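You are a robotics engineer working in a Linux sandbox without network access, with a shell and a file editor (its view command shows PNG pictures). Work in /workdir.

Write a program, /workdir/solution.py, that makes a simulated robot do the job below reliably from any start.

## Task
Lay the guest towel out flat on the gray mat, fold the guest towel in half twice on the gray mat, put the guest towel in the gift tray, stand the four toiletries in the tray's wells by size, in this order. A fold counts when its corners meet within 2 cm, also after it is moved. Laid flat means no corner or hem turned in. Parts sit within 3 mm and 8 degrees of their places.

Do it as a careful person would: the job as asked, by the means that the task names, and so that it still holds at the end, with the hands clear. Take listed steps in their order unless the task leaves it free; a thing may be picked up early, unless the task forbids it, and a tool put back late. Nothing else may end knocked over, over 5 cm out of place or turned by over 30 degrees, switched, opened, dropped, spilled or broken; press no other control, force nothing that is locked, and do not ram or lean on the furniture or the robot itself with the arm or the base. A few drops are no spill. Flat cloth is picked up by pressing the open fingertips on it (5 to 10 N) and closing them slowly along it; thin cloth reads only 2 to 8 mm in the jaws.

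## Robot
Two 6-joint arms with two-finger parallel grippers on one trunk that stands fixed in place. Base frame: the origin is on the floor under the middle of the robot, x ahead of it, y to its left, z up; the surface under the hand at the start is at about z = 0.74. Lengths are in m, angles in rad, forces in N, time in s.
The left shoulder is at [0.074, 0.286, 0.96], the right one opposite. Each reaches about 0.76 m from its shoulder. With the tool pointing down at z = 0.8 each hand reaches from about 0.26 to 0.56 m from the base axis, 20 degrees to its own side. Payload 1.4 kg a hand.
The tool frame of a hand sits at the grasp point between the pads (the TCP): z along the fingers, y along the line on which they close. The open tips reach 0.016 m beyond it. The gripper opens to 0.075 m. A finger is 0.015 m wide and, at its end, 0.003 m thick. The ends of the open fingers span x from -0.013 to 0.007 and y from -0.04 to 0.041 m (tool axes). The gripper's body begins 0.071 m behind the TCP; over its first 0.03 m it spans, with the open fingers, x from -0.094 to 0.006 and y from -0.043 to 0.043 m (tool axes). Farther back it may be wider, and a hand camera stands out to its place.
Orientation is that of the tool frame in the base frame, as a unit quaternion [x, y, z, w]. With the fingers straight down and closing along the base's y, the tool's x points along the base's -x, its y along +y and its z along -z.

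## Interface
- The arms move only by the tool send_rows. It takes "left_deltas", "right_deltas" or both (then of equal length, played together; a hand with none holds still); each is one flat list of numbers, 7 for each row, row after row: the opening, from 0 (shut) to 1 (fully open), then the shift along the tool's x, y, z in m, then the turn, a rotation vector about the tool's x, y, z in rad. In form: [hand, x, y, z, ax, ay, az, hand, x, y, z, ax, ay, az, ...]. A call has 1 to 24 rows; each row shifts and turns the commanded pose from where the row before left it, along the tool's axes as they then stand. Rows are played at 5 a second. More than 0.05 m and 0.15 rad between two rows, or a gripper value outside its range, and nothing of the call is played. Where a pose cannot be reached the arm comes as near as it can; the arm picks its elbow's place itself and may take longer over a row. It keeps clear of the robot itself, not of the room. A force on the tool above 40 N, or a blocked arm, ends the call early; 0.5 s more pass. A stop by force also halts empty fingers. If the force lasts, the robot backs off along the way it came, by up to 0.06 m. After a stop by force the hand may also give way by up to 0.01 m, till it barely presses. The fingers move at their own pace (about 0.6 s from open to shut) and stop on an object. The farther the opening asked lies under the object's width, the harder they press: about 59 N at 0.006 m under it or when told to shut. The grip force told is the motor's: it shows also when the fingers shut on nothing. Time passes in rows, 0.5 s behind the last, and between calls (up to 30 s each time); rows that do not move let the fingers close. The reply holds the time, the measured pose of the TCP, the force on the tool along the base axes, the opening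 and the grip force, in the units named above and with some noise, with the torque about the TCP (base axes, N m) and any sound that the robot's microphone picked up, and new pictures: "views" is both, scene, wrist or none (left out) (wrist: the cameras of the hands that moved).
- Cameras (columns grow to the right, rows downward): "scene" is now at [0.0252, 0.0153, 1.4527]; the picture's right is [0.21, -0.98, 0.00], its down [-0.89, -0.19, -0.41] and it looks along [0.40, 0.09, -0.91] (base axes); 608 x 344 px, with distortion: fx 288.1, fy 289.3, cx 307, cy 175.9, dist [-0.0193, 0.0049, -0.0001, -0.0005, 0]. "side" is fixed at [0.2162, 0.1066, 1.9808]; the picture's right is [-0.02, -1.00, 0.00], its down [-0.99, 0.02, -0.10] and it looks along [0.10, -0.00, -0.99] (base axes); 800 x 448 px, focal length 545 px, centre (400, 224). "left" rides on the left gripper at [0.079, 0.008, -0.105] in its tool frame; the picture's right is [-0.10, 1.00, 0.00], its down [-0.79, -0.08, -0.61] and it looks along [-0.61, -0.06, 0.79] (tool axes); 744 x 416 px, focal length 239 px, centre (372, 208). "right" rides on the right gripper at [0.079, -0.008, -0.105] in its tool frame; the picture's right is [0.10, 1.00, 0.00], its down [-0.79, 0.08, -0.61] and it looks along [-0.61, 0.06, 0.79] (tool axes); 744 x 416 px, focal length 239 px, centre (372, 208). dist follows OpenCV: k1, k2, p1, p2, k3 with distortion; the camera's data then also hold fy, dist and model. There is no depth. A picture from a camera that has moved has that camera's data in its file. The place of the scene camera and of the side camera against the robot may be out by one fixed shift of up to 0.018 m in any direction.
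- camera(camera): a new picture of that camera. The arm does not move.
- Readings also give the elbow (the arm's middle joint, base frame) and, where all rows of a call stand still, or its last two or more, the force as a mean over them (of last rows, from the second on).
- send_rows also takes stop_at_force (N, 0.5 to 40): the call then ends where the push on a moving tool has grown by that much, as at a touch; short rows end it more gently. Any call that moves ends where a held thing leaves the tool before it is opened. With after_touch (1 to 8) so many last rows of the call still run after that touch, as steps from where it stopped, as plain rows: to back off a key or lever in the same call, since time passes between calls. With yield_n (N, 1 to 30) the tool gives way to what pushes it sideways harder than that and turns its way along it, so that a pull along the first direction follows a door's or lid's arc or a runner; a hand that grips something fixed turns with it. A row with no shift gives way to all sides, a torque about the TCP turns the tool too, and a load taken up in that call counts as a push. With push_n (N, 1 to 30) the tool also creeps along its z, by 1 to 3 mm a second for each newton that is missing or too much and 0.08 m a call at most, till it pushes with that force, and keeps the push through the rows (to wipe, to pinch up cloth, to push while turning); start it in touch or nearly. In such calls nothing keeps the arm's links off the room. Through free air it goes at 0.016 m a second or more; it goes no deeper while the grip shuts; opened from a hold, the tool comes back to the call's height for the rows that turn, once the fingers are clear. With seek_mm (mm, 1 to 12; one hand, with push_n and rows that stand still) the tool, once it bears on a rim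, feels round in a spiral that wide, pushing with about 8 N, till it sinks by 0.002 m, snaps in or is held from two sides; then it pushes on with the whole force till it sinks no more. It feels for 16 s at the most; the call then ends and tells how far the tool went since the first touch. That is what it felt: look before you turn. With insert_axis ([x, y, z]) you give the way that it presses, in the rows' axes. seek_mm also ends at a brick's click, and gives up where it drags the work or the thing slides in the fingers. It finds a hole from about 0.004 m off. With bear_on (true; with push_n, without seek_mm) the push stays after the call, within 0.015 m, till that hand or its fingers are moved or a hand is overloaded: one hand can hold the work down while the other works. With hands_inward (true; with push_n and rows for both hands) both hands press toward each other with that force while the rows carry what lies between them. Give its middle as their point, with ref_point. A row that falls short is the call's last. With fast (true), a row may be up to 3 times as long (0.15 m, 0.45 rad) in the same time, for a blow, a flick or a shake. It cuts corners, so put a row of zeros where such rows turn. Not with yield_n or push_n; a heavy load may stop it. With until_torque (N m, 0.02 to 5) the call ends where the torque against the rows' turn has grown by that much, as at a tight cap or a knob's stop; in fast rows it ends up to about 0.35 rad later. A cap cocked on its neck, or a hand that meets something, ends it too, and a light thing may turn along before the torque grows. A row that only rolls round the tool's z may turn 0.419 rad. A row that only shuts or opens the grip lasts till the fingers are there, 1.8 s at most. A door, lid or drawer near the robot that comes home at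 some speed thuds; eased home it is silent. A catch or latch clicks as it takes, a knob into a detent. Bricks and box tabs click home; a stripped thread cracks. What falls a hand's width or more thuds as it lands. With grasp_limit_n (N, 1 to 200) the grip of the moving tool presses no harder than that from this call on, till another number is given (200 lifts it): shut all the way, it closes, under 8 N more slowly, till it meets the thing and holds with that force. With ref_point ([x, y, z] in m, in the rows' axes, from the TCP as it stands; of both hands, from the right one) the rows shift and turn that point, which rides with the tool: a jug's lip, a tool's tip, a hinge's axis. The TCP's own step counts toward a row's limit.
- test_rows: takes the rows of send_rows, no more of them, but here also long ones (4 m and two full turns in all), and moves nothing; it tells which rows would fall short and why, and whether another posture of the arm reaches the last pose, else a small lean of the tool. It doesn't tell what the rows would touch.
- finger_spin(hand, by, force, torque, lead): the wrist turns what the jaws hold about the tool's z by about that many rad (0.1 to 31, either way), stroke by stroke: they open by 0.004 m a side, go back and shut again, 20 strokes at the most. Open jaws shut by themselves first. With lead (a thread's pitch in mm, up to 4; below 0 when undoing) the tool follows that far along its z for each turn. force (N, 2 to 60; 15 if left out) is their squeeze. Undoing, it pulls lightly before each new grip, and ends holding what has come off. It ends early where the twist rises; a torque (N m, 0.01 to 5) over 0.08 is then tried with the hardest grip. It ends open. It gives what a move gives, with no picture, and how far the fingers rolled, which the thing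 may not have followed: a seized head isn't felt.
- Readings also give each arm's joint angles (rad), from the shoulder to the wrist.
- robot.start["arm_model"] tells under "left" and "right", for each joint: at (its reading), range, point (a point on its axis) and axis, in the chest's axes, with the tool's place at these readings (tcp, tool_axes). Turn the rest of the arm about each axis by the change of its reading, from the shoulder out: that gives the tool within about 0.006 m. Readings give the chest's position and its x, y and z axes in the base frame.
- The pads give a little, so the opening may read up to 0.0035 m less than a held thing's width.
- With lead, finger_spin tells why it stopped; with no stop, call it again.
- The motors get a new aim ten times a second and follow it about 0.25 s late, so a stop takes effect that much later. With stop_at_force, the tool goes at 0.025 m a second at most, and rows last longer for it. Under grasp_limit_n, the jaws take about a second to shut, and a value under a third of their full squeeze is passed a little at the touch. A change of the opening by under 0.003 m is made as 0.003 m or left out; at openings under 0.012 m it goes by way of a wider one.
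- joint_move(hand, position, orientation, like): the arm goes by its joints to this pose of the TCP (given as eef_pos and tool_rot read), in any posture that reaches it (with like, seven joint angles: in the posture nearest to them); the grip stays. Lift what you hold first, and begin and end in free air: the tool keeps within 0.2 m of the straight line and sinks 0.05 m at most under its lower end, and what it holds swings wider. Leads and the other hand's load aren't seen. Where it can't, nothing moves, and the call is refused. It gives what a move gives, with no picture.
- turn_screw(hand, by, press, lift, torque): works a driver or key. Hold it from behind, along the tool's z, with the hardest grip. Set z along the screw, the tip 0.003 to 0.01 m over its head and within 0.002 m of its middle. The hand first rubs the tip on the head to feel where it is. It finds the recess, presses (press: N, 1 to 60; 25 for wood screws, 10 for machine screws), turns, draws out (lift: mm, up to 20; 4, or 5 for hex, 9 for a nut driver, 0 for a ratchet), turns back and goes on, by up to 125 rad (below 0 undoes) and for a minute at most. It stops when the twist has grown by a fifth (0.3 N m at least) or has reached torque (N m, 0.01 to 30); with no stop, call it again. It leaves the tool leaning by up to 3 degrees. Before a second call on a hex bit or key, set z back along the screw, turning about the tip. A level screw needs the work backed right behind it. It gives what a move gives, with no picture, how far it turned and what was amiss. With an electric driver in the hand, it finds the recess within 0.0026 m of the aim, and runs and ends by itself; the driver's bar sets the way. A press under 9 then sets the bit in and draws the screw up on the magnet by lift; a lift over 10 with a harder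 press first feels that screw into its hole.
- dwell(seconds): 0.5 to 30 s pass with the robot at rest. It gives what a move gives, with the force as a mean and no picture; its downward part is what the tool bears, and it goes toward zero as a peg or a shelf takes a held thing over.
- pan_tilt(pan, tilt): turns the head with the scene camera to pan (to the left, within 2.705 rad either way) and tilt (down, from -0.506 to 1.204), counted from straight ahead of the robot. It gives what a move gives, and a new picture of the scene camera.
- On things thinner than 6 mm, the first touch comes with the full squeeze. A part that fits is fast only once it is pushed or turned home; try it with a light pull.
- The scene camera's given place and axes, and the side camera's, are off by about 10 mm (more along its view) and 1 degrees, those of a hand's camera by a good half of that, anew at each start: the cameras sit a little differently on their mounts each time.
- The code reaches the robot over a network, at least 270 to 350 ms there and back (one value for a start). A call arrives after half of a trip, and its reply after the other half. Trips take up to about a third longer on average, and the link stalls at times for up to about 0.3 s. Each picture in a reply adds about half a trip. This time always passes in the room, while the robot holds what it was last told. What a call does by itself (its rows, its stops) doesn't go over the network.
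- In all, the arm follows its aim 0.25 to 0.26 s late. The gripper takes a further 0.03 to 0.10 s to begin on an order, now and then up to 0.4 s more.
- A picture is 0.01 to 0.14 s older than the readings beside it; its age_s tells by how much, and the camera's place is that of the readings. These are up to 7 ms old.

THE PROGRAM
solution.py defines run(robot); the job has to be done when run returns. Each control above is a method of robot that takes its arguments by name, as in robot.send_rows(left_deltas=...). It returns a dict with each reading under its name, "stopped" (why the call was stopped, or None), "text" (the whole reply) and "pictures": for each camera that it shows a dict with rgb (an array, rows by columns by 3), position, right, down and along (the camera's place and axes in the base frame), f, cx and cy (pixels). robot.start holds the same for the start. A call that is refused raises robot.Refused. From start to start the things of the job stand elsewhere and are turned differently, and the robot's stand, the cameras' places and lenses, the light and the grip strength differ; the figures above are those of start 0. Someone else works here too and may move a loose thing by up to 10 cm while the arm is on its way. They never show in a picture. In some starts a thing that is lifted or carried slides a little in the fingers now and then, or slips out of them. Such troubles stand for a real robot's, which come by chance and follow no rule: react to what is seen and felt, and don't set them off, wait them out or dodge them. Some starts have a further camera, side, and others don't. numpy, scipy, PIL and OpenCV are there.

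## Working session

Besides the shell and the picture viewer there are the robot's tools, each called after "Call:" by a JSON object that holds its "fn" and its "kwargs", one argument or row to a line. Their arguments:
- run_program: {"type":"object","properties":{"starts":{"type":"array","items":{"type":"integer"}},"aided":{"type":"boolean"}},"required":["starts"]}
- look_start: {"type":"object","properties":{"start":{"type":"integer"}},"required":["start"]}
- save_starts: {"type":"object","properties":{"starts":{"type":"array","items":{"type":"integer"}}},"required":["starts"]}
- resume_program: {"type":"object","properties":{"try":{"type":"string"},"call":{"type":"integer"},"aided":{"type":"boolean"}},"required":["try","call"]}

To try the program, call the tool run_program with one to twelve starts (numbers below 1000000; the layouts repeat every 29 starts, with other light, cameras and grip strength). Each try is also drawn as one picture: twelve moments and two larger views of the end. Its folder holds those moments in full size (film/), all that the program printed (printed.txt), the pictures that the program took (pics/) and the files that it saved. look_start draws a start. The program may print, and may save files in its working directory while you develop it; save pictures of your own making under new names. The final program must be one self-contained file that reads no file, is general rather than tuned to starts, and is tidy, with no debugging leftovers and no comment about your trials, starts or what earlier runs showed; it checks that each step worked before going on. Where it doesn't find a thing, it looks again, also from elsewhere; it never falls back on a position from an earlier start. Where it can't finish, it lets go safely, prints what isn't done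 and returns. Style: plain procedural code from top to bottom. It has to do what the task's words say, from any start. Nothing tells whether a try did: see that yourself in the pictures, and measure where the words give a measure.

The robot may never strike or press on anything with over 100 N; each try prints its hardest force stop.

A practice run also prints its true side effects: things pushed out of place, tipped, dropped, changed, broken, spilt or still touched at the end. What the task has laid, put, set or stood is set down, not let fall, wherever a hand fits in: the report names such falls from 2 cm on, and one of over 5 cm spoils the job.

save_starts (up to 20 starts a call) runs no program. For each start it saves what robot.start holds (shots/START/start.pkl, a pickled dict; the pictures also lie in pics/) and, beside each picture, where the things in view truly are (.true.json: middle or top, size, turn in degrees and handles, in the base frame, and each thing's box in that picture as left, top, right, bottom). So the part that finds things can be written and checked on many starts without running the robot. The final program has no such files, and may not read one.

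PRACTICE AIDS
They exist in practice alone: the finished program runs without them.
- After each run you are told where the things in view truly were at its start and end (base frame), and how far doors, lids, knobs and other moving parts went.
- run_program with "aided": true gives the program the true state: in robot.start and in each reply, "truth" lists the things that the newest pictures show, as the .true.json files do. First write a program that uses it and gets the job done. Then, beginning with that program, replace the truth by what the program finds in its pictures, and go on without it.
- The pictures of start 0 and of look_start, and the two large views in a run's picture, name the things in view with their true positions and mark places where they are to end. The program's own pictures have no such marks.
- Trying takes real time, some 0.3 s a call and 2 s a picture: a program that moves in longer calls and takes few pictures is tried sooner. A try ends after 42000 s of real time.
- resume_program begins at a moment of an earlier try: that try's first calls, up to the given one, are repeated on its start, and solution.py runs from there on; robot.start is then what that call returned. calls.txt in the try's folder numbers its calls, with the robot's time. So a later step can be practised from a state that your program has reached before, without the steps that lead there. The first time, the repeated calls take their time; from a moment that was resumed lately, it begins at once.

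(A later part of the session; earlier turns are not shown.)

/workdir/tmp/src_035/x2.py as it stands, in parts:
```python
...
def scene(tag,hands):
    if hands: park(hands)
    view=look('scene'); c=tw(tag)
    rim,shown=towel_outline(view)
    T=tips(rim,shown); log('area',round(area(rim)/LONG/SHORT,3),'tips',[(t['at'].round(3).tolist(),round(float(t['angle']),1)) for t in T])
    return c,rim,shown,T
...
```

```bash
cd /workdir; grep -vE '^  #' runs/035_start4271/log.txt | cut -c1-220 | head -30; ls runs/035_start4271/pics | head -40; python tools/ops.py 035 depth3 inset3 2>/dev/null | cut -c1-175 | sed -e 's/^ *//' -e 's/z \[[^]]*\]//' -e 's/ w[0-9.]*//g' | awk '!/fold1/ || /STRIP/ || /start/' | head -90
```

```text
[44] survey False None None {'name': 'gift tray', 'centre': [0.401, -0.01, 0.762], 'size': [0.254, 0.24, 0.024], 'yaw': -90.0, 'tilt': 0, 'foot_top_z': [0.75, 0.774]} None
000_left.json
000_left.png
000_right.json
000_right.png
000_scene.json
000_scene.png
000_side.json
000_side.png
001_scene.json
001_scene.png
002_left.json
002_left.png
002_right.json
002_right.png
003_left.json
003_left.png
003_right.json
003_right.png
004_left.json
004_left.png
004_right.json
004_right.png
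006_left.json
006_left.png
006_right.json
006_right.png
009_scene.json
009_scene.png
010_scene.json
010_scene.png
011_left.json
011_left.png
011_right.json
011_right.png
012_left.json
012_left.png
012_right.json
012_right.png
013_left.json
013_left.png
start4178    202 fold1 stays(-0.2 +0.3) moves(+1.1 -0.7) top 2.3
215 fold1 stays(-0.2 +0.3) moves(+0.9 -0.8) top 2.2 | STRIP 0.1269 0.0028 | STRIP 0.1243 0.0095 | folded
262 fold2      al -0.2 +0.2 -1.7  ac +0.3 -0.2 -0.3   gap 1.9 span 1.9 top 4.2 cant0.55 | FOLD 0.024 | ready | in the tray
316 after tray al +0.1 +0.5 -1.2  ac +1.4 +0.8 +1.5   gap 1.7 span 1.9 top 5.5 cant0.76 <0.06 0.03>
332 after nudge al +0.1 +0.5 -1.0  ac +1.5 +0.8 +1.5   gap 1.5 span 1.8 top 5.3 | TRAY 0.0138 | askew
MISS cant0.71 | FLAT | halved
654 fold1 stays(+0.1 +0.8) moves(+1.4 +1.4) top 2.7 | STRIP 0.1193 0.0039 | STRIP 0.1269 0.0223 | folded
704 fold2      al +0.2 +0.4 -1.2  ac +0.8 +0.6 -0.8   gap 1.6 span 2.2 top 4.5 cant0.60 | FOLD 0.0232 | ready | in the tray
756 after tray al +1.2 +1.7 +2.1  ac +0.7 +0.7 -0.3   gap -0.4 span 2.2 top 5.0 cant0.72 <0.06 0.04>
773 after nudge al +1.3 +1.8 +1.8  ac +0.5 +0.3 -0.5   gap 0.0 span 1.8 top 4.9 | TRAY 0.0102 | askew | NOT FLAT | anyhow
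start4210    224 fold1 stays(+0.4 -0.0) moves(+1.0 +0.1) top 2.3
238 fold1 stays(+0.5 -0.2) moves(+1.0 -0.0) top 2.2 | STRIP 0.1255 0.0029 | STRIP 0.1228 0.0119 | folded
286 fold2      al +0.4 -0.1 -1.0  ac -0.0 +0.8 +0.5   gap 0.8 span 1.5 top 3.7 cant0.70 | FOLD 0.0085 | ready | in the tray
337 after tray al +1.7 +0.7 +0.4  ac -0.6 +1.0 +1.2   gap 0.3 span 2.2 top 5.3 cant0.76 <0.06 0.04>
352 after nudge al +1.7 +0.7 +0.3  ac -0.6 +1.0 +1.1   gap 0.4 span 2.2 top 5.3 | TRAY 0.0232 | askew | FLAT | halved
707 fold1 stays(-0.7 +1.1) moves(+0.9 +0.7) top 2.3 | STRIP 0.1251 0.0043 | STRIP 0.1263 0.012 | folded
756 fold2      al -0.7 +0.3 -0.8  ac +1.1 +0.2 -0.6   gap 1.1 span 1.7 top 4.8 cant0.70 | FOLD 0.0187 | ready | in the tray
808 after tray al +0.2 +0.7 -0.7  ac +1.2 +0.3 +0.0   gap 1.4 span 1.5 top 5.4 cant0.67 <0.05 0.03> | TRAY 0.0169 | askew | NOT FLAT | anyhow
start4241    852 fold1 stays(-0.1 +0.3) moves(+1.7 +1.5) top 2.2
869 fold1 stays(-0.1 +0.3) moves(+1.6 +1.5) top 2.2 | STRIP 0.1264 0.0044 | STRIP 0.127 0.0229 | folded
919 fold2      al +0.1 -1.6 -1.0  ac +0.3 +0.6 -0.9   gap -0.6 span 1.7 top 4.0 cant0.90 | FOLD 0.0192 | ready | in the tray
start4271
start4301    207 fold1 stays(-0.2 +0.0) moves(+1.1 +0.4) top 2.2
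222 fold1 stays(-0.2 +0.0) moves(+1.1 +0.4) top 2.2 | STRIP 0.1236 0.003 | STRIP 0.1248 0.0122 | folded
272 fold2      al -0.1 +0.8 -0.8  ac +0.0 -0.3 -0.1   gap 1.6 span 1.6 top 3.9 cant0.81 | FOLD 0.0161 | ready | in the tray
323 after tray al +1.0 +1.4 +0.4  ac +0.1 +0.0 +0.4   gap 1.0 span 1.4 top 5.7 cant0.71 <0.06 0.04> | TRAY 0.0103 | askew | FLAT | halved
643 fold1 stays(+0.8 -2.1) moves(+1.3 +0.2) top 2.3 | STRIP 0.1318 0.0238 | STRIP 0.124 0.0109 | folded
694 fold2      al +0.8 +0.7 -0.1  ac -2.0 -0.6 -0.5   gap 0.8 span 2.1 top 4.2 cant0.70 | FOLD 0.0106 | ready | in the tray
747 after tray al +2.2 +1.8 +1.5  ac -1.9 -0.5 +0.6   gap 0.2 span 2.9 top 5.0 cant0.56 <0.05 0.03> | TRAY 0.0252 | askew | NOT FLAT | anyhow
start4332    226 fold1 stays(-1.1 -0.5) moves(+1.7 +0.0) top 2.2
240 fold1 stays(-1.1 -0.5) moves(+1.5 +0.0) top 2.1 | STRIP 0.1279 0.0099 | STRIP 0.1274 0.0134 | folded
289 fold2      al -1.0 -1.7 -2.0  ac -0.5 +0.0 +0.4   gap 0.3 span 2.0 top 3.8 cant0.75 | FOLD 0.0205 | ready | in the tray
343 after tray al +1.9 +1.5 +1.2  ac -0.9 +0.0 +0.7   gap 0.2 span 2.1 top 6.0 cant0.66 <0.05 0.03>
358 after nudge al +1.9 +1.8 +1.9  ac -1.4 -0.2 +0.5   gap -0.1 span 2.4 top 5.4 | TRAY 0.0028 | askew | FLAT | halved
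624 fold1 stays(+0.2 -0.1) moves(+1.7 +1.6) top 2.3 | STRIP 0.1241 0.0043 | STRIP 0.1304 0.0255 | askew | NOT FLAT | anyhow
start4364    211 fold1 stays(-0.2 +0.5) moves(+1.7 -0.9) top 2.7
225 fold1 stays(-0.2 +0.5) moves(+1.5 -0.7) top 2.3 | STRIP 0.1247 0.0039 | STRIP 0.121 0.0376 | askew | NOT FLAT | anyhow
start4396    211 fold1 stays(-0.3 +0.6) moves(+0.6 +0.3) top 2.2
225 fold1 stays(-0.2 +0.6) moves(+0.6 +0.2) top 2.2 | STRIP 0.126 0.0036 | STRIP 0.1275 0.0088 | folded
277 fold2      al -0.1 -0.1 -2.3  ac +0.7 +0.3 -0.4   gap 2.2 span 2.4 top 4.3 cant0.66 | FOLD 0.0266 | ready | in the tray
330 after tray al +0.3 +0.4 -1.1  ac +0.6 +0.3 +0.9   gap 1.5 span 1.6 top 5.4 cant0.70 <0.06 0.04>
345 after nudge al +0.3 +0.4 -1.1  ac +0.5 +0.2 +0.8   gap 1.5 span 1.6 top 5.3 | TRAY 0.0174 | askew | FLAT | halved
795 fold1 stays(-1.1 +1.0) moves(-0.3 -0.5) top 2.3 | STRIP 0.1294 0.0178 | STRIP 0.125 0.0053 | folded
847 fold2      al -1.3 -0.6 -16.5  ac +0.9 -1.9 +2.3   gap 16.0 span 16.7 top 4.8 cant0.71 | halved
start4427    230 fold1 stays(-0.2 +0.3) moves(+1.1 +0.7) top 2.3
244 fold1 stays(-0.2 +0.2) moves(+1.2 +0.6) top 2.2 | STRIP 0.1252 0.0036 | STRIP 0.128 0.0131 | folded
295 fold2      al -0.1 +0.5 -0.9  ac +0.2 -0.7 -1.2   gap 1.3 span 1.7 top 4.0 cant0.75 | FOLD 0.0183 | ready | in the tray
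348 after tray al +0.8 +0.9 -0.1  ac +0.8 -0.1 -0.0   gap 1.0 span 1.2 top 5.7 cant0.65 <0.05 0.03>
363 after nudge al +0.8 +0.9 -0.1  ac +0.7 -0.2 -0.0   gap 1.0 span 1.2 top 5.4 | TRAY 0.017 | askew | FLAT | halved
890 fold1 stays(-0.0 -0.2) moves(+1.8 +1.0) top 2.3 | STRIP 0.1237 0.0048 | STRIP 0.125 0.0212 | folded
942 fold2      al -0.0 -0.9 -1.1  ac -0.3 +1.0 +0.8   gap 0.2 span 1.6 top 3.5 cant0.81 | FOLD 0.0143 | ready | in the tray
start4459    456 fold1 stays(-0.5 -0.1) moves(+0.7 -0.0) top 2.3
470 fold1 stays(-0.5 -0.1) moves(+0.6 -0.1) top 2.3 | STRIP 0.1252 0.0009 | STRIP 0.1295 0.0038 | folded
518 fold2      al -0.4 +0.3 -1.5  ac +0.1 -0.7 -0.5   gap 1.8 span 1.8 top 4.6 cant0.75 | FOLD 0.0173 | ready | in the tray
571 after tray al +0.4 +0.7 -0.6  ac +0.5 -0.4 +0.7   gap 1.3 span 1.7 top 5.2 cant0.75 <0.06 0.03> | TRAY 0.013 | askew | FLAT | halved
890 fold1 stays(-0.5 +0.1) moves(+0.6 +0.0) top 2.8 | STRIP 0.1212 0.0035 | STRIP 0.1282 0.0052 | folded
944 fold2      al -0.4 -0.4 -1.7  ac +0.1 +0.2 +0.3   gap 1.3 span 1.7 top 3.8 cant0.81 | FOLD 0.0196 | ready | in the tray
start4489    207 fold1 stays(-0.1 +1.0) moves(+0.7 +0.0) top 2.3
221 fold1 stays(-0.1 +0.9) moves(+0.7 +0.1) top 2.3 | STRIP 0.1231 0.0029 | STRIP 0.1239 0.0065 | folded
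271 fold2      al -0.2 -0.0 -2.1  ac +0.8 +0.4 +0.3   gap 2.1 span 2.1 top 4.4 cant0.70 | FOLD 0.0215 | ready | in the tray
320 after tray al +0.4 +0.2 -0.9  ac +1.5 +1.1 +1.7   gap 1.2 span 1.9 top 5.4 cant0.70 <0.06 0.04>
335 after nudge al +0.3 +0.2 -1.0  ac +1.4 +1.0 +1.5   gap 1.2 span 1.8 top 5.2 | TRAY 0.0166 | askew | FLAT | halved
642 fold1 stays(+0.0 +0.2) moves(+0.8 +0.3) top 2.5 | STRIP 0.1237 0.0026 | STRIP 0.1217 0.0088 | folded
696 fold2      al -0.1 +0.8 -1.0  ac +0.2 -0.5 -0.1   gap 1.8 span 1.8 top 4.2 cant0.85 | FOLD 0.0172 | ready | in the tray
749 after tray al +1.5 +2.4 +1.5  ac +0.1 -0.6 +0.7   gap 0.9 span 2.5 top 5.6 cant0.56 <0.05 0.03>
764 after nudge al +1.5 +2.4 +1.6  ac +0.1 -0.5 +0.6   gap 0.8 span 2.5 top 5.5 | TRAY 0.017 | askew | NOT FLAT | anyhow
start4521    204 fold1 stays(+0.2 -0.2) moves(+1.0 +0.5) top 2.0
218 fold1 stays(+0.2 -0.2) moves(+0.9 +0.4) top 2.1 | STRIP 0.129 0.0048 | STRIP 0.1273 0.0112 | folded
269 fold2      al +0.3 +0.2 -0.6  ac -0.2 -0.0 -0.6   gap 0.8 span 1.0 top 3.8 cant0.80 | FOLD 0.0093 | ready | in the tray
322 after tray al +2.2 +1.9 +1.1  ac +0.9 +0.7 +1.2   gap 0.8 span 2.4 top 5.3 cant0.66 <0.05 0.03>
337 after nudge al +2.1 +1.9 +1.0  ac +0.7 +0.8 +1.3   gap 0.9 span 2.2 top 5.2 | TRAY 0.0136 | askew
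MISS cant0.64 | NOT FLAT | anyhow
```

```bash
cd /workdir; python tools/cr.py 035 depth3 inset3 | cut -c1-170; python tools/f1.py 035 | cut -c1-175; for d in runs/035_*; do awk '/\] uneven/{ if (match($0,/\] uneven \[[^]]*\] [0-9.]+/)) { n=split(substr($0,RSTART,RLENGTH),a," "); o=int(a[n]*100); s=s act o; act=" " } } /\] slack True/{act=" s"} /\] slack False/{act=" +"} /\] anchor/{act=" W"} /\] MISS/{act=act "m"} /\] slide/{if (act==" ") act=" p"} /\] FLAT/{s=s "F" $1 " |"; act=" "} END{print substr(FILENAME,15,4), s}' $d/log.txt; done | cut -c1-260
```

```text
4178 l+1 0.06 0.03 dz+0.2 cant0.19 scoop-0.1 F12 | dz+1.4 w18.2 F1 | h3.3 c0.76 sl0.75 w15.1 | al +0.3 +0.3 +0.6 ac +1.1 +1.0 +1.8 span 1.9
4178 l+1 0.06 0.04 dz-0.2 cant0.19 scoop-0.5 F11 | dz-0.5 w21.4 F12 | h3.5 c0.72 sl0.45 w15.0 | al +1.0 +1.3 +3.4 ac -0.0 +0.1 +0.6 span 2.2
4210 l+1 0.06 0.04 dz+1.2 cant0.19 scoop+0.9 F10 | dz+0.7 w19.8 F9 | h3.4 c0.76 sl0.75 w13.5 | al +1.3 +0.9 +1.4 ac -0.5 +0.2 +0.8 span 2.2
4210 l+1 0.05 0.03 dz+1.1 cant0.21 scoop+1.1 F10 | dz+2.7 w21.0 F6 | h3.4 c0.67 sl0.75 w15.0 | al +0.9 +0.4 +0.1 ac +0.2 +0.1 +0.7 span 1.5
4301 l+1 0.06 0.04 dz-0.5 cant0.19 scoop-0.8 F14 | dz+0.8 w20.1 F1 | h3.2 c0.71 sl1.1 w15.4 | al +1.1 +0.6 +1.2 ac +0.1 +0.3 +0.5 span 1.4
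4301 l+1 0.05 0.03 dz-0.3 cant0.21 scoop-0.3 F12 | dz-0.9 w16.1 F6 | h2.9 c0.56 sl1.1 w10.6 | al +1.4 +1.1 +1.7 ac +0.0 +0.1 +1.1 span 2.9
4332 l+1 0.05 0.03 dz+0.5 cant0.21 scoop+0.5 F12 | dz+0.1 w13.5 F1 | h3.2 c0.66 sl1.1 w9.7 | al +2.9 +3.2 +3.2 ac -0.4 +0.0 +0.2 span 2.1
4396 l+1 0.06 0.04 dz+1.4 cant0.20 scoop+0.9 F10 | dz+1.7 w20.0 F3 | h3.4 c0.70 sl1.1 w14.4 | al +0.4 +0.4 +1.1 ac -0.1 +0.0 +1.2 span 1.6
4427 l+1 0.05 0.03 dz+1.2 cant0.21 scoop+1.2 F10 | dz+0.4 w19.9 F7 | h3.2 c0.65 sl0.75 w14.0 | al +0.9 +0.5 +0.8 ac +0.6 +0.6 +1.2 span 1.2
4459 l+1 0.06 0.03 dz+0.7 cant0.19 scoop+0.3 F10 | dz-0.9 w20.0 F12 | h3.0 c0.75 sl0.45 w15.9 | al +0.8 +0.3 +0.8 ac +0.3 +0.3 +1.2 span 1.7
4489 l+1 0.06 0.04 dz-1.5 cant0.19 scoop-1.8 F10 | dz-0.5 w19.4 F2 | h3.3 c0.70 sl1.1 w13.3 | al +0.5 +0.3 +1.1 ac +0.6 +0.7 +1.4 span 1.9
4489 l+1 0.05 0.03 dz-1.1 cant0.22 scoop-1.3 F12 | dz-0.0 w13.6 F3 | h3.3 c0.56 sl0.45 w9.6 | al +1.6 +1.6 +2.5 ac -0.1 -0.1 +0.8 span 2.5
4521 l+1 0.05 0.03 dz-1.1 cant0.21 scoop-1.1 F11 | dz-2.1 w15.9 F5 | h3.2 c0.66 sl0.75 w11.9 | al +1.9 +1.7 +1.8 ac +1.1 +0.7 +1.8 span 2.4
4178  202 sl4 gap+0.1 near 37.0 35.5 35.9 far 37.7 37.5 37.1 held R-0.1 -2.9 L+1.8 -3.6 end R-0.2 +0.3 L+1.1 -0.7 z 0.8 1.4 top 2.3 w 7.5 5.4 tilt 0.45 0.00
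4178  640 sl-2 gap+0.0 near 36.6 35.7 35.5 far 37.6 37.5 36.9 held R-0.7 -2.8 L+1.1 -2.7 end R+0.2 +0.8 L+1.6 +1.5 z 1.4 0.5 top 2.6 w 3.7 3.1 tilt 0.30 0.00
4210  224 sl-2 gap+0.2 near 36.5 35.6 36.7 far 37.6 37.4 37.3 held R-0.8 -2.4 L+1.1 -3.3 end R+0.4 -0.0 L+1.0 +0.1 z 1.3 1.7 top 2.3 w 4.5 6.9 tilt 0.45 0.00
4210  694 sl4 gap+0.0 near 36.9 35.9 35.5 far 37.2 37.6 37.1 held R-0.6 -2.8 L+1.1 -2.8 end R-0.7 +1.0 L+0.9 +0.7 z 0.6 1.9 top 2.2 w 3.0 2.7 tilt 0.40 0.00
4241  852 sl-2 gap+0.0 near 36.8 35.3 35.8 far 37.5 37.8 37.6 held R-0.8 -3.3 L+1.7 -3.0 end R-0.1 +0.3 L+1.7 +1.5 z 0.8 1.3 top 2.2 w 5.0 5.7 tilt 0.10 0.00
4301  207 sl4 gap+0.0 near 37.0 34.2 35.9 far 37.1 37.7 37.2 held R-1.0 -3.3 L+2.5 -3.4 end R-0.2 +0.0 L+1.1 +0.4 z 0.8 0.7 top 2.2 w 4.3 3.0 tilt 0.15 0.00
4301  628 sl-2 gap+0.0 near 37.0 35.8 36.7 far 37.3 37.1 37.0 held R-0.1 -5.2 L+1.1 -3.6 end R+0.9 -1.9 L+1.3 +0.2 z 0.7 0.9 top 2.4 w 5.6 4.2 tilt 0.15 0.00
4332  226 sl-2 gap+0.0 near 35.3 34.0 34.7 far 37.3 37.6 37.5 held R-1.4 -3.1 L+2.2 -3.3 end R-1.1 -0.5 L+1.7 +0.0 z 1.3 0.9 top 2.2 w 3.3 3.2 tilt 0.40 0.00
4332  609 sl4 gap+0.0 near 36.7 35.1 35.6 far 37.8 37.6 37.1 held R-0.9 -3.4 L+1.7 -2.4 end R+0.2 -0.1 L+1.7 +1.6 z 1.0 0.4 top 2.3 w 5.2 5.8 tilt 0.35 0.00
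4364  211 sl-2 gap+0.0 near 36.7 35.5 35.7 far 37.6 37.7 37.6 held R-0.5 -3.3 L+1.7 -3.8 end R-0.2 +0.5 L+1.7 -0.9 z 1.2 2.7 top 2.7 w 4.8 3.6 tilt 0.35 0.00
4396  211 sl4 gap-0.0 near 37.1 35.8 36.1 far 37.5 37.4 37.0 held R-0.7 -3.2 L+0.9 -3.5 end R-0.3 +0.6 L+0.6 +0.3 z 0.8 1.6 top 2.2 w 4.6 4.6 tilt 0.25 0.00
4396  781 sl-2 gap-0.0 near 37.2 36.1 36.0 far 37.1 37.4 37.0 held R-1.4 -1.9 L-0.0 -3.6 end R-1.2 +0.9 L-0.2 -0.5 z 1.8 1.2 top 2.3 w 4.6 3.5 tilt 0.30 0.00
4427  230 sl4 gap+0.1 near 37.1 34.7 36.1 far 37.5 37.4 37.4 held R-1.1 -3.1 L+1.6 -2.5 end R-0.2 +0.3 L+1.1 +0.7 z 1.4 1.2 top 2.3 w 4.2 2.8 tilt 0.30 0.00
4427  876 sl-2 gap-0.1 near 36.6 35.3 35.5 far 37.8 37.7 37.2 held R-0.7 -3.2 L+1.7 -2.7 end R+0.0 -0.2 L+1.7 +0.9 z 0.8 0.5 top 2.3 w 4.2 4.6 tilt 0.40 0.00
4459  456 sl-2 gap-0.0 near 36.2 35.3 35.7 far 37.0 37.4 36.9 held R-0.3 -2.6 L+1.8 -3.6 end R-0.5 -0.1 L+0.7 -0.0 z 1.6 1.6 top 2.3 w 7.2 4.7 tilt 0.15 0.00
4459  874 sl4 gap+0.0 near 36.7 35.1 36.0 far 37.7 37.6 37.2 held R-0.7 -2.8 L+1.7 -3.3 end R-0.5 +0.0 L+0.7 +0.1 z 1.4 1.5 top 2.8 w 2.5 3.7 tilt 0.20 0.00
4489  207 sl-2 gap+0.0 near 36.7 35.3 36.1 far 37.6 37.6 36.9 held R-1.0 -2.5 L+1.4 -3.3 end R-0.1 +1.0 L+0.7 +0.0 z 0.7 1.6 top 2.3 w 2.6 3.2 tilt 0.25 0.00
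4489  628 sl4 gap+0.0 near 37.0 35.5 35.4 far 37.7 37.3 36.6 held R-0.9 -2.9 L+0.8 -3.1 end R-0.1 +0.2 L+1.1 +0.2 z 1.1 1.4 top 2.6 w 2.9 2.9 tilt 0.30 0.00
4521  204 sl4 gap+0.0 near 36.5 35.2 36.2 far 37.6 37.4 37.0 held R-1.1 -3.4 L+1.2 -3.1 end R+0.2 -0.2 L+1.0 +0.5 z 0.8 1.2 top 2.0 w 3.0 2.7 tilt 0.30 0.00
4178 30 W64 +81 +99F[153] | p25 W33 W36 +m36 W66 +98F[594] | p26 W46 +53 +85
4210 31 W60 +83 +97F[172] | p26 W37 +68 +85 +86 +97F[646] | p26 W37 +44
4241 30 W68 +70 s47 +m46 +83 +82 W33 +41 +39 W42 +58 +59 +56 W33 +51 +96F[805] |
4271 
4301 30 W71 +80 +97F[160] | p27 W55 +55 +91 +97F[580] | p32 W50 +64 +68 +68
4332 31 W62 +82 +96F[178] | p44 W33 +92 +98F[560] | p50 W52 +53 +53 W43 +44 W48 +58
4364 31 W65 +84 +98F[163] | p49 W45 W43 +41 W38 +46 W48 +49 W43 +52 W38 +49 +42 W44 +58
4396 31 W68 +85 +98F[163] | p25 W28 W40 W46 +46 W48 +61 +97F[731] | p32 W34 +45
4427 31 W61 +85 +98F[180] | p24 W48 +64 +64 +66 +66 W42 +52 +97F[828] |
4459 31 W59 +72 +75 s52 +m61 +93 +95F[405] | p25 W44 +52 +64 +97F[826] |
4489 30 W67 +82 +97F[159] | p24 W50 +47 W51 +98F[581] | p36 W39 +44 +63
4521 31 W64 +83 +97F[158] | p26 W41 +47 +55 W42 +59 W52 +m36 p36 W26 W63 +46 +92 +82
```

```bash
cd /workdir; cat src/d_survey.py | cut -c1-200
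```

```text
# ---------------------------------------------------------------- the table

MAT, MAT_TOP = np.array([0.2, 0.45]), 0.7413
PARK = {"left": (np.array([0.09, 0.55, 0.98]), tool_axes(1.4)), "right": (np.array([0.26, -0.48, 0.98]), tool_axes(-0.4))}
TOUR = {"left": [(0.40, 0.30, 0.98, 0.0, 0.45), (0.33, 0.10, 0.94, -1.6, 0.0), (0.25, 0.50, 0.92, -0.6, 0.0),
                 (0.38, 0.46, 0.94, 1.8, 0.25)],
        "right": [(0.36, -0.33, 0.98, 0.0, 0.45), (0.33, -0.28, 0.94, 1.4, 0.0), (0.26, 0.04, 0.93, 0.2, 0.2),
                  (0.38, 0.10, 0.94, 2.2, 0.55)]}
ARM_SPREAD = np.array([0.012, 0.012, 0.012, 0.06, 0.05, 0.06, 0.03, 0.004, 0.007, 0.005, 0.01, 0.01, 0.01])
PLAY = np.array([0.005] * 3 + [0.001] * 3)
HEAD_SPREAD = np.array([0.015] * 3 + [0.015] * 3)


def plan_grid(cell, low=(0.0, -0.6), high=(0.9, 1.0)):
    return np.stack(np.meshgrid(np.arange(low[0], high[0], cell), np.arange(low[1], high[1], cell), indexing="ij"), -1)


def in_frame(points, pose):
    """Points in the frame of something that lies at pose (x, y, heading)."""
    d = np.asarray(points)[..., :2] - pose[:2]
    return np.stack([d @ ray(pose[2]), d @ left_of(ray(pose[2]))], -1)


def from_frame(points, pose):
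    points = np.asarray(points, float)
    return pose[:2] + points[..., :1] * ray(pose[2]) + points[..., 1:2] * left_of(ray(pose[2]))


def box_distance(local, half):
    d = np.abs(local) - half
    return length(np.maximum(d, 0)) + np.minimum(d.max(-1), 0)


def best_match(layers, grid, pattern, size, angles):
    """The pose at which a pattern (weights for each layer, by place in its own frame) fits best, and its score."""
    cell = grid[1, 0, 0] - grid[0, 0, 0]
    span = np.arange(-int(size / cell), int(size / cell) + 1) * cell
    local = np.stack(np.meshgrid(span, span, indexing="ij"), -1)
    best = -np.inf, None
    for angle in angles:
        weights = pattern(in_frame(local, np.array([0.0, 0.0, angle])))
        score = sum(cv2.filter2D(layer, -1, w.astype(np.float32), borderType=cv2.BORDER_CONSTANT)
                    for layer, w in zip(layers, weights))
        if score.max() > best[0]:
            best = score.max(), np.append(grid[np.unravel_index(score.argmax(), score.shape)], angle)
    return best[1], best[0]


def share(mask):
    return mask / max(mask.sum(), 1)


def find_mat(view):
    grid = plan_grid(0.008)
    wood = sample(ramp(view["yellow"], 0.15, 0.3), project(view, at(grid, TABLE)))

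    def pattern(local):
        d = box_distance(local, MAT)
        return [share((d > 0) & (d < 0.024)) - 0.5 * share((d < 0) & (d > -0.024)) - 2 * share(d < 0)]
    pose, score = best_match([wood], grid, pattern, 0.55, np.radians(np.arange(-20, 21, 2)))
    return pose if score > 0.25 else None


def rectangle_edges(pose, half, z, channel, inward, count=24):
    corners = at(from_frame(half * np.array([[1, 1], [-1, 1], [-1, -1], [1, -1]]), pose), z)
    return np.vstack([straight_edge(a, b, at(left_of(unit(b - a)), 0.0) * inward, channel, count=count)
                      for a, b in zip(corners, np.roll(corners, -1, 0))])


def calibrate(views, mat):
    """Fit the mat's place and the errors of both arms and of all cameras to the mat's edges."""
    slots = {"scene": np.arange(3, 9), "left": np.arange(9, 22), "right": np.arange(22, 35)}
    home = {h: reading(h, state["robot"].start) for h in HANDS}
    home_lines = {h: joint_lines(h, *home[h]) for h in HANDS}

    def error_of(name, x):
        error = x[slots[name]]
        if name in HANDS:
            error[7:10] += home[name][0] + error[7:10] - true_pose(name, *home[name], error, home_lines[name])[0]
        return error

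    def sights(with_tray):
        found = []
        for k, view in enumerate(views):
            own = 38 + 6 * k + np.arange(6)
            used = np.concatenate([np.arange(3), slots[view["name"]], own, [35, 36, 37]])
            bright = np.percentile(view["light"][view["yellow"] >= np.percentile(view["yellow"], 85)], 75)
            shaded = view["hidden"] | (view["light"] < bright - 0.6) | (view["maps"][TRAY] > 0.7)

            def posed(x, view=view, own=own):
                return nudged(placed(view, error_of(view["name"], x)), x[own] * (view["name"] in HANDS))
            found.append((lambda x, posed=posed, shaded=shaded: (
                {**posed(x), "hidden": shaded}, rectangle_edges(x[:3], MAT, MAT_TOP, WARM, 1, 50)), used))
            if with_tray:
                found.append((lambda x, posed=posed, eye=posed(x)["p"]: (posed(x), tray_edges(x[35:38], eye)[::2]), used))
        return found
    spread = np.concatenate([[0.03] * 3, HEAD_SPREAD, ARM_SPREAD, ARM_SPREAD, [0.03] * 3, *[PLAY] * len(views)])
    x = np.append(mat, np.zeros(len(spread) - 3))
    centre = x.copy()
    x, counts = fit_outlines(sights(False), x, spread, (40, 28, 18, 11, 7, 4))
    state["mat"] = x[:3]
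    tray = find_tray(placed(views[0], error_of("scene", x)))
    if tray is not None:
        x[35:38] = centre[35:38] = tray
        x = fit_outlines(sights(True), x, spread, (5, 4, 3), centre)[0]
    names = np.array([view["name"] for view in views])
    if any(counts[names == name, 1].sum() < 0.3 * counts[names == name, 0].sum() for name in slots):
        return False
    state.update(mat=x[:3], head=error_of("scene", x), error={h: error_of(h, x) for h in HANDS})
    state["aim"] = {h: true_pose(h, *state["sent"][h]) for h in HANDS}
    state["tray"] = None if tray is None else x[35:38]
    for name in slots:
        tints = []
        for view in (placed(view) for view in views if view["name"] == name):
            pixels = project(view, at(from_frame(plan_grid(0.02, -MAT + 0.03, MAT - 0.03), x[:3]), TABLE))
            free = (sample(view["hidden"], pixels, 1.0) == 0) & (sample(view["light"], pixels) > 4.3)
            tint = np.column_stack([sample(view["red"], pixels[free]), sample(view["yellow"], pixels[free])])
            tints.append(tint[length(tint) < 0.15] + view["cast"])
        if len(np.vstack(tints)) > 20:
            state["cast"][name] = tuple(np.median(np.vstack(tints), 0))
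    return True


def survey():
    """Show the mat to all cameras, and learn from its edges how arms and cameras really stand."""
    state["robot"].pan_tilt(pan=0.3, tilt=1.1)
    replies = []
    for stops in zip(*TOUR.values()):
        paths = {h: [step(stop[:3], tool_axes(stop[3], stop[4], bearing(h, stop)), JAW), step()]
                 for h, stop in zip(TOUR, stops)}
        if not move(paths, speed=0.1, views="wrist"):
            return False
        replies.append(state["reply"])
    move({h: [step(*PARK[h])] for h in HANDS}, speed=0.1)
    scene = look("scene")
    views = [scene]
    for hand in HANDS:
        lightest = np.max([reply["pictures"][hand]["rgb"] for reply in replies], 0)
        error = mount_error({**picture(hand, replies[0]), "rgb": lightest})
        if error is None:
            return False
        state["mount"][hand] = error
        views += [seen(hand, reply) for reply in replies]
    mat = find_mat(scene)
    return mat is not None and calibrate(views, mat)
```

View /workdir/runs/035_start4271/pics/001_scene.png

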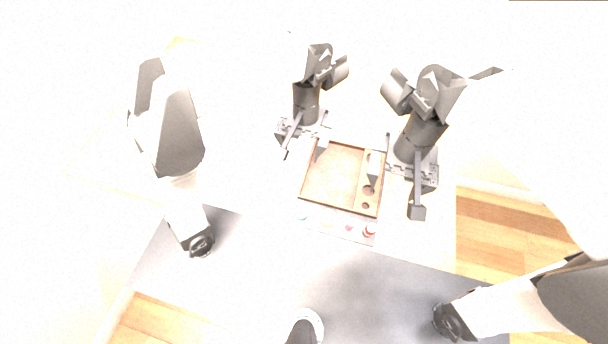

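```bash
cd /workdir; python - <<'E'
import cv2,numpy as np
d='runs/035_start4271/pics/'
fs=['000_scene','009_scene','000_side','002_left','003_left','002_right']
ims=[cv2.resize(cv2.imread(d+f+'.png'),(608,344)) for f in fs]
cv2.imwrite('tmp/a.png',np.vstack([np.hstack(ims[i:i+2]) for i in (0,2,4)]))
import glob
r=[]
for f in sorted(glob.glob('runs/0[23]*_start*/pics/000_scene.png')+glob.glob('shots/*/pics/*scene.png')):
    im=cv2.imread(f); r.append(((im.min(2)>248).mean(),(im.max(2)>250).mean(),f))
r.sort(reverse=True); print(len(r)); [print('%.2f %.2f %s'%x) for x in r[:10]]
E
cat runs/035_start4271/pics/009_scene.json | head -c 700
```

```text
148
0.73 0.82 runs/035_start4271/pics/000_scene.png
0.06 0.06 runs/028_start2061/pics/000_scene.png
0.05 0.06 shots/24/pics/000_scene.png
0.05 0.05 shots/34/pics/000_scene.png
0.05 0.06 runs/033_start3511/pics/000_scene.png
0.05 0.06 runs/035_start4178/pics/000_scene.png
0.05 0.05 runs/034_start4104/pics/000_scene.png
0.05 0.06 shots/14/pics/000_scene.png
0.04 0.05 runs/034_start4172/pics/000_scene.png
0.04 0.05 runs/032_start3164/pics/000_scene.png
{"position": [0.0288, 0.0231, 1.4568], "right": [0.295, -0.9555, 0.0], "down": [-0.8506, -0.2627, -0.4555], "along": [0.4352, 0.1344, -0.8902], "f": 231.4, "cx": 307.0, "cy": 175.9, "fy": 232.4, "dist": [-0.0193, 0.0049, -0.0001, -0.0005, 0], "model": "radial", "age_s": 0.027}
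```

View /workdir/tmp/a.png

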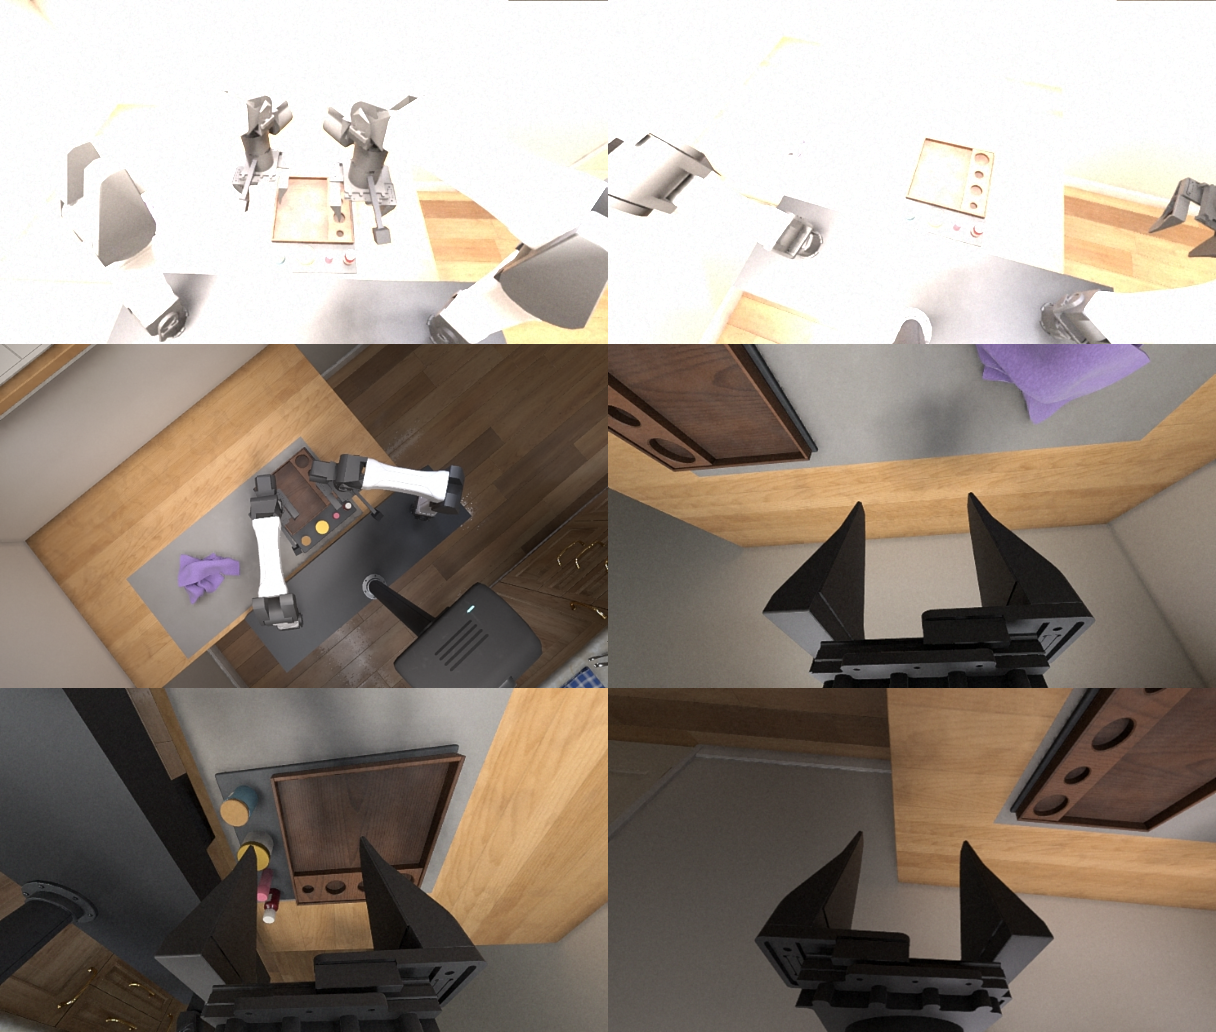

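```bash
cd /workdir; cat src/c_see.py | cut -c1-200
```

```text
# ---------------------------------------------------------------- cameras

LIGHT, WARM, TRAY = range(3)
FINGER = np.array([[0.007, 0, 0.016], [-0.007, 0, 0.016], [0.007, 0.003, 0.016], [-0.007, 0.003, 0.016],
                   [0.003, 0.009, -0.007], [0.014, 0, -0.066], [0.01, 0.024, -0.066],
                   [-0.06, 0, -0.058], [-0.05, 0.024, -0.066]])
NEAR_TIP = np.array([0.007, 0.0, 0.015])


def picture(name, reply=None):
    """A picture with its camera's data, as the robot tells them."""
    reply = reply or state["reply"]
    shown = reply["pictures"][name]
    view = dict(name=name, rgb=shown["rgb"], dist=shown.get("dist"),
                f=np.array([shown["f"], shown.get("fy", shown["f"])]), c=np.array([shown["cx"], shown["cy"]]) - 0.5)
    p, R = np.array(shown["position"], float), np.column_stack([shown["right"], shown["down"], shown["along"]])
    if name in HANDS:
        tool_p, tool_R = view["reading"] = reading(name, reply)
        view.update(lines=joint_lines(name, tool_p, tool_R), jaw=reply[name + "_grip_width"])
        p, R = tool_R.T @ (p - tool_p), tool_R.T @ R
    view["told"] = p, R
    return placed(view)


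def placed(view, error=None):
    """The picture with its camera put where it really is."""
    name, (p, R) = view["name"], view["told"]
    if name not in HANDS:
        error = state["head"] if error is None else error
        return {**view, "p": p + error[3:], "R": turn(error[:3]) @ R}
    error = state["error"][name] if error is None else error
    tool_p, tool_R = true_pose(name, *view["reading"], error, view["lines"])
    askew = turn(error[10:])
    p = NEAR_TIP + askew @ (p + state["mount"][name] - NEAR_TIP)
    return {**view, "p": tool_p + tool_R @ p, "R": tool_R @ askew @ R, "tool": (tool_p, tool_R)}


def nudged(view, change):
    """The picture with its camera, and its hand, turned about the camera and shifted."""
    askew = turn(change[:3])
    moved = {**view, "p": view["p"] + change[3:], "R": askew @ view["R"]}
    if "tool" in view:
        moved["tool"] = moved["p"] + askew @ (view["tool"][0] - view["p"]), askew @ view["tool"][1]
    return moved


def look(name):
    """A new picture, with its colours worked out."""
    state["reply"] = {**state["reply"], **state["robot"].camera(camera=name)}
    return seen(name)


def seen(name, reply=None):
    return with_colours(picture(name, reply))


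def distort(view, xy):
    if view["dist"] is None:
        return xy
    k1, k2, p1, p2, k3 = view["dist"]
    x, y = xy[..., 0], xy[..., 1]
    r = np.minimum(x * x + y * y, 4.0)
    gain = 1 + r * (k1 + r * (k2 + r * k3))
    return np.stack([x * gain + 2 * p1 * x * y + p2 * (r + 2 * x * x),
                     y * gain + 2 * p2 * x * y + p1 * (r + 2 * y * y)], -1)


def project(view, points):
    local = (np.asarray(points) - view["p"]) @ view["R"]
    return distort(view, local[..., :2] / np.maximum(local[..., 2:], 1e-3)) * view["f"] + view["c"]


def rays(view, pixels):
    shown = (np.asarray(pixels, float) - view["c"]) / view["f"]
    xy = shown
    for _ in range(4):
        xy = xy + shown - distort(view, xy)
    return np.concatenate([xy, np.ones_like(xy[..., :1])], -1) @ view["R"].T


def on_level(view, pixels, z):
    d = rays(view, pixels)
    return view["p"] + d * (z - view["p"][2]) / np.minimum(d[..., 2:], -1e-3)


def sample(image, pixels, outside=0.0):
    """The image's values at these pixels (any leading shape)."""
    return ndimage.map_coordinates(image, [pixels[..., 1], pixels[..., 0]], output=np.float32, order=1, cval=outside)


def covered(view, points):
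    """The pixels that the hull of these points covers."""
    mask = np.zeros(view["rgb"].shape[:2], np.uint8)
    pixels = np.round(np.clip(project(view, points), -5000, 5000)).astype(np.int32)
    cv2.fillConvexPoly(mask, cv2.convexHull(pixels.reshape(-1, 2)), 1)
    return mask > 0


def grown(mask, pixels):
    disc = cv2.getStructuringElement(cv2.MORPH_ELLIPSE, (2 * abs(pixels) + 1,) * 2)
    return (cv2.dilate if pixels > 0 else cv2.erode)(mask.astype(np.uint8), disc) > 0


def finger_points(jaw, side):
    return (FINGER + [0, jaw / 2, 0]) * [1, side, 1]


def ramp(value, low, high):
    return np.clip((value - low) / (high - low), 0, 1)


def with_colours(view):
    """Add lightness, red and yellow tint (zero on the mat), and what the camera's own hand hides."""
    level = np.log(cv2.GaussianBlur(view["rgb"].astype(np.float32), (0, 0), 0.7) + 6)
    light, red, yellow = level.mean(2), level[..., 0] - level[..., 1], level[..., 1] - level[..., 2]
    gray = (np.hypot(red, yellow) < 0.17) & (light >= np.median(light))
    guess = (np.median(red[gray]), np.median(yellow[gray])) if gray.any() else (0.0, 0.0)
    cast = state["cast"].get(view["name"], guess)
    red, yellow = red - cast[0], yellow - cast[1]
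    hidden = np.zeros(light.shape, bool)
    if view["name"] in HANDS:
        p, R = view["tool"]
        body = np.array([[0.006, y, z] for y in (-0.05, 0.05) for z in (-0.058, -0.11)])
        for part in (finger_points(view["jaw"], 1), finger_points(view["jaw"], -1), body):
            hidden |= covered(view, p + part @ R.T)
        hidden = grown(hidden, 4)
    brown = ramp(red, 0.06, 0.16) * ramp(1.1 * red - yellow, -0.02, 0.06) * ramp(yellow, -0.02, 0.04)
    maps = [light, 1.5 * np.clip(yellow, 0, 0.6), cv2.GaussianBlur(brown, (0, 0), 0.7)]
    return {**view, "light": light, "red": red, "yellow": yellow, "cast": cast, "hidden": hidden, "maps": maps}


def fingertip_pixels(rgb):
    value = cv2.GaussianBlur(rgb.astype(np.float32), (0, 0), 0.7).max(2)
    tips = []
    for x0, x1 in ((255, 365), (380, 490)):
        part = value[130:260, x0:x1]
        dark, light = np.percentile(part, [8, 80])
        labels, _ = ndimage.label(part < dark + min(0.45 * (light - dark), 35))
        foot = labels[-1][labels[-1] > 0]
        if not len(foot):
            return None
        ys, xs = np.nonzero(labels == np.bincount(foot).argmax())
        if ys.min() < 4:
            return None
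        x = xs[ys <= ys.min() + 2].mean()
        line = ys.min() + np.linspace(-4, 4, 81)
        column = ndimage.map_coordinates(part, [line, np.full(81, x)], order=1)
        tips.append((x + x0, line[np.argmax(column < (column[0] + column[-1]) / 2)] + 130))
    return np.array(tips)


def mount_error(view):
    """How far a hand camera sits off its told place, as the open fingertips show it, or None."""
    pixels = fingertip_pixels(view["rgb"])
    if pixels is None:
        return None
    p, R = view["told"]
    d = rays({**view, "R": R}, pixels)
    span = np.array([0.0, view["jaw"] + 0.0032, 0.0])
    depth = np.linalg.lstsq(np.column_stack([-d[0], d[1]]), span, rcond=None)[0]
    error = NEAR_TIP - p - depth @ d / 2
    return error if length(depth[1] * d[1] - depth[0] * d[0] - span) < 0.002 and length(error) < 0.035 else None


# ---------------------------------------------------------------- fitting outlines

def edge(points, tangents, falling, channel, shown=True):
    """Points of an outline; the picture's channel falls across it toward `falling`."""
    rows = np.zeros((len(points), 11))
    rows[:, :3], rows[:, 3:6], rows[:, 6:9], rows[:, 9], rows[:, 10] = points, tangents, falling, channel, shown
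    return rows


def straight_edge(a, b, falling, channel, shown=True, count=24):
    return edge(a + np.outer(np.linspace(0.03, 0.97, count), b - a), unit(b - a), falling, channel, shown)


def find_edges(view, rows, window):
    """Look across an outline for the picture's edges: pixels, normals, offsets, trust and whether in view."""
    pixels = project(view, rows[:, :3])
    normals = unit(left_of(project(view, rows[:, :3] + 1e-3 * rows[:, 3:6]) - pixels))
    normals *= np.sign(((project(view, rows[:, :3] + 1e-3 * rows[:, 6:9]) - pixels) * normals).sum(1))[:, None]
    along = np.arange(-window - 3, window + 3.1, 0.5)
    track = pixels[:, None] + normals[:, None] * along[:, None]
    blocked = sample(view["hidden"], track, 1.0) > 0
    profile = np.zeros(blocked.shape, np.float32)
    for channel in np.unique(rows[:, 9]).astype(int):
        profile[rows[:, 9] == channel] = sample(view["maps"][channel], track[rows[:, 9] == channel])
    blur = 1.5 + window / 8
    fall = -2.5 * blur * ndimage.gaussian_filter1d(profile, blur, axis=1, order=1)
    fall[ndimage.maximum_filter1d(blocked, int(5 * blur), axis=1)] = 0
    score = np.minimum(fall, 0.5 + 0.1 * fall) * np.exp(-0.7 * (along / window) ** 2)
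    score[(fall < np.roll(fall, 1, 1)) | (fall < np.roll(fall, -1, 1))] = -1
    best = np.argmax(score[:, 4:-4], 1) + 4
    before, peak, after = (fall[np.arange(len(rows)), best + k] for k in (-1, 0, 1))
    offsets = along[best] + np.clip(0.25 * (before - after) / np.minimum(before - 2 * peak + after, -1e-6), -1, 1)
    in_view = rows[:, 10] * ~blocked[:, len(along) // 2] * ((rows[:, :3] - view["p"]) @ view["R"][:, 2] > 0.03)
    return pixels, normals, offsets, ramp(peak, 0.08, 0.3) * in_view, in_view


def fit_outlines(sights, x, spread, windows, centre=None):
    """Fit parameters to pictures. A sight is (outline, indices it depends on); outline(x) gives (view, edge rows).

    Returns the parameters, and for each sight how many points are in view and how many lie on an edge."""
    x = np.array(x, float)
    centre = x.copy() if centre is None else centre
    for window in windows:
        slopes, offsets, trust, counts = [], [], [], []
        for outline, used in sights:
            view, rows = outline(x)
            pixels, normals, offset, weight, in_view = find_edges(view, rows, window)
            slope = np.zeros((len(rows), len(x)))
            for k in used:
                near_view, near_rows = outline(x + 1e-5 * (np.arange(len(x)) == k))
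                slope[:, k] = ((project(near_view, near_rows[:, :3]) - pixels) * normals).sum(1) / 1e-5
            slopes.append(slope * (weight > 0)[:, None])
            offsets.append(offset)
            trust.append(weight)
            counts.append((in_view.sum(), (weight * (np.abs(offset) < 1.5)).sum()))
        J, offset, weight = np.vstack(slopes), np.concatenate(offsets), np.concatenate(trust)
        prior = np.diag((max(window / 2, 1.5) / np.asarray(spread)) ** 2)
        change = np.zeros(len(x))
        for scale in (1.0, 0.6, 0.4, 0.3):
            w = weight / (1 + ((offset - J @ change) / (scale * window)) ** 2) ** 2
            change = np.linalg.solve(J.T @ (J * w[:, None]) + prior, J.T @ (w * offset) - prior @ (x - centre))
        x += change
    return x, np.array(counts)
```

```bash
cd /workdir; cat tools/looks.py tools/lk.py | cut -c1-250; python tools/looks.py 034 035 | tail -3
```

```text
# looks.py RUNS : dataset of flattening looks (rim, shown, true corners, place, what came before) -> tmp/looks2.pkl
import sys,re,glob,pickle,os
sys.path.insert(0,'/workdir/tools')
from env import *
g=globals(); load_src('a_base','b_move','c_see','d_survey','e_tray','f_hand','g_towel',g=g)
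F='/workdir/tmp/looks2.pkl'
out=pickle.load(open(F,'rb')) if os.path.exists(F) else []
have={o['run'] for o in out}
for d in sorted(sum((glob.glob(f'/workdir/runs/{r}_*') for r in sys.argv[1:]),[])):
    run=os.path.basename(d)
    if run in have: continue
    tr={e['n']:e for e in trace(run)}; last=None; prev='start'; corner=None; full={}; cur={}; again=False
    for n in sorted(tr):
        cur={**cur,**tr[n]['reply']}; full[n]=cur
    for l in open(d+'/log.txt'):
        if l.startswith('  #'):
            if '_scene.png' in l: last=int(l.split()[0][1:])
            continue
        m=re.match(r'\[(\d+)\] (\w+)(.*)',l)
        if not m: continue
        if m[2]=='anchor': prev='swing'; corner=np.array(re.findall(r'\[(.*?)\]',m[3])[0].split(),float)[:2]
        if m[2]=='spread': prev='spread'; corner=None
        if m[2] in('MISS','FLAT'): prev=m[2]; corner=None; again|=m[2]=='FLAT'
        if m[2]=='look' and 'TOWEL' in l and prev in('swing','spread'):
            e=tr[last]; state.clear(); state.update(e['st']); r={**full[last],**full_reply(run,e)}; state['reply']=r
            v=seen('scene',r); rim,shown=outline(v,state['mat'][:2],0.6,0.002)
            c=np.array(eval(re.search(r'TOWEL (\[\[.*?\]\])',l)[1]))
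            out.append(dict(run=run,t=int(m[1]),rim=rim,shown=shown,c=c,corner=corner,prev=prev,again=again,file=r['pictures']['scene']['file'],st={k:e['st'][k] for k in('error','mat','solids','head')},n=last)); prev='none'
pickle.dump(out,open(F,'wb')); print(len(out))
# lk.py OUT first count : plan views of non-initial, non-flat looks with true corners (letters) and tips (circles)
import sys,pickle,cv2
sys.path.insert(0,'/workdir/tools')
from env import *
g=globals(); load_src('a_base','b_move','c_see','d_survey','e_tray','f_hand','g_towel',g=g)
L=pickle.load(open('/workdir/tmp/looks2.pkl','rb'))
def plan(o,S=0.0021):
    e={x['n']:x for x in trace(o['run'])}; cur={}
    for n in sorted(e):
        if n<=o['n']: cur={**cur,**e[n]['reply']}
    state.clear(); state.update(e[o['n']]['st']); r={**cur,**full_reply(o['run'],e[o['n']])}; state['reply']=r; v=seen('scene',r)
    m=(o['rim'].min(0)+o['rim'].max(0))/2; i,j=np.mgrid[0:200,0:240]; P=np.stack([m[0]+(100-i)*S,m[1]+(120-j)*S],-1)
    px=project(v,at(P,0.748)).astype(np.float32); im=cv2.remap(v['rgb'],px[...,0],px[...,1],cv2.INTER_CUBIC).copy()
    f=lambda p:(int(120-(p[1]-m[1])/S),int(100-(p[0]-m[0])/S))
    for t in tips(o['rim'],o['shown']): cv2.circle(im,f(t['at']),4,(255,255,0),1)
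    for k,c in enumerate(o['c']): cv2.circle(im,f(c),2,(255,0,0),-1); cv2.putText(im,'ABCD'[k],f(c),0,0.45,(0,80,0),2)
    return im
if __name__=='__main__':
    sel=[o for o in L if o['prev'] not in('start','FLAT') and o['rim'] is not None and unevenness(o['rim'],o['shown'],np.array([SHORT,LONG])).max()>1 and eval(sys.argv[4] if len(sys.argv)>4 else 'True')]
    print(len(sel)); sel=sel[int(sys.argv[2]):][:int(sys.argv[3])]
    montage([plan(o) for o in sel],sys.argv[1],7,1.0,labels=['%s %d %s %.2f'%(o['run'][1:3]+o['run'][9:],o['t'],o['prev'],area(o['rim'])/LONG/SHORT) for o in sel])
936
```

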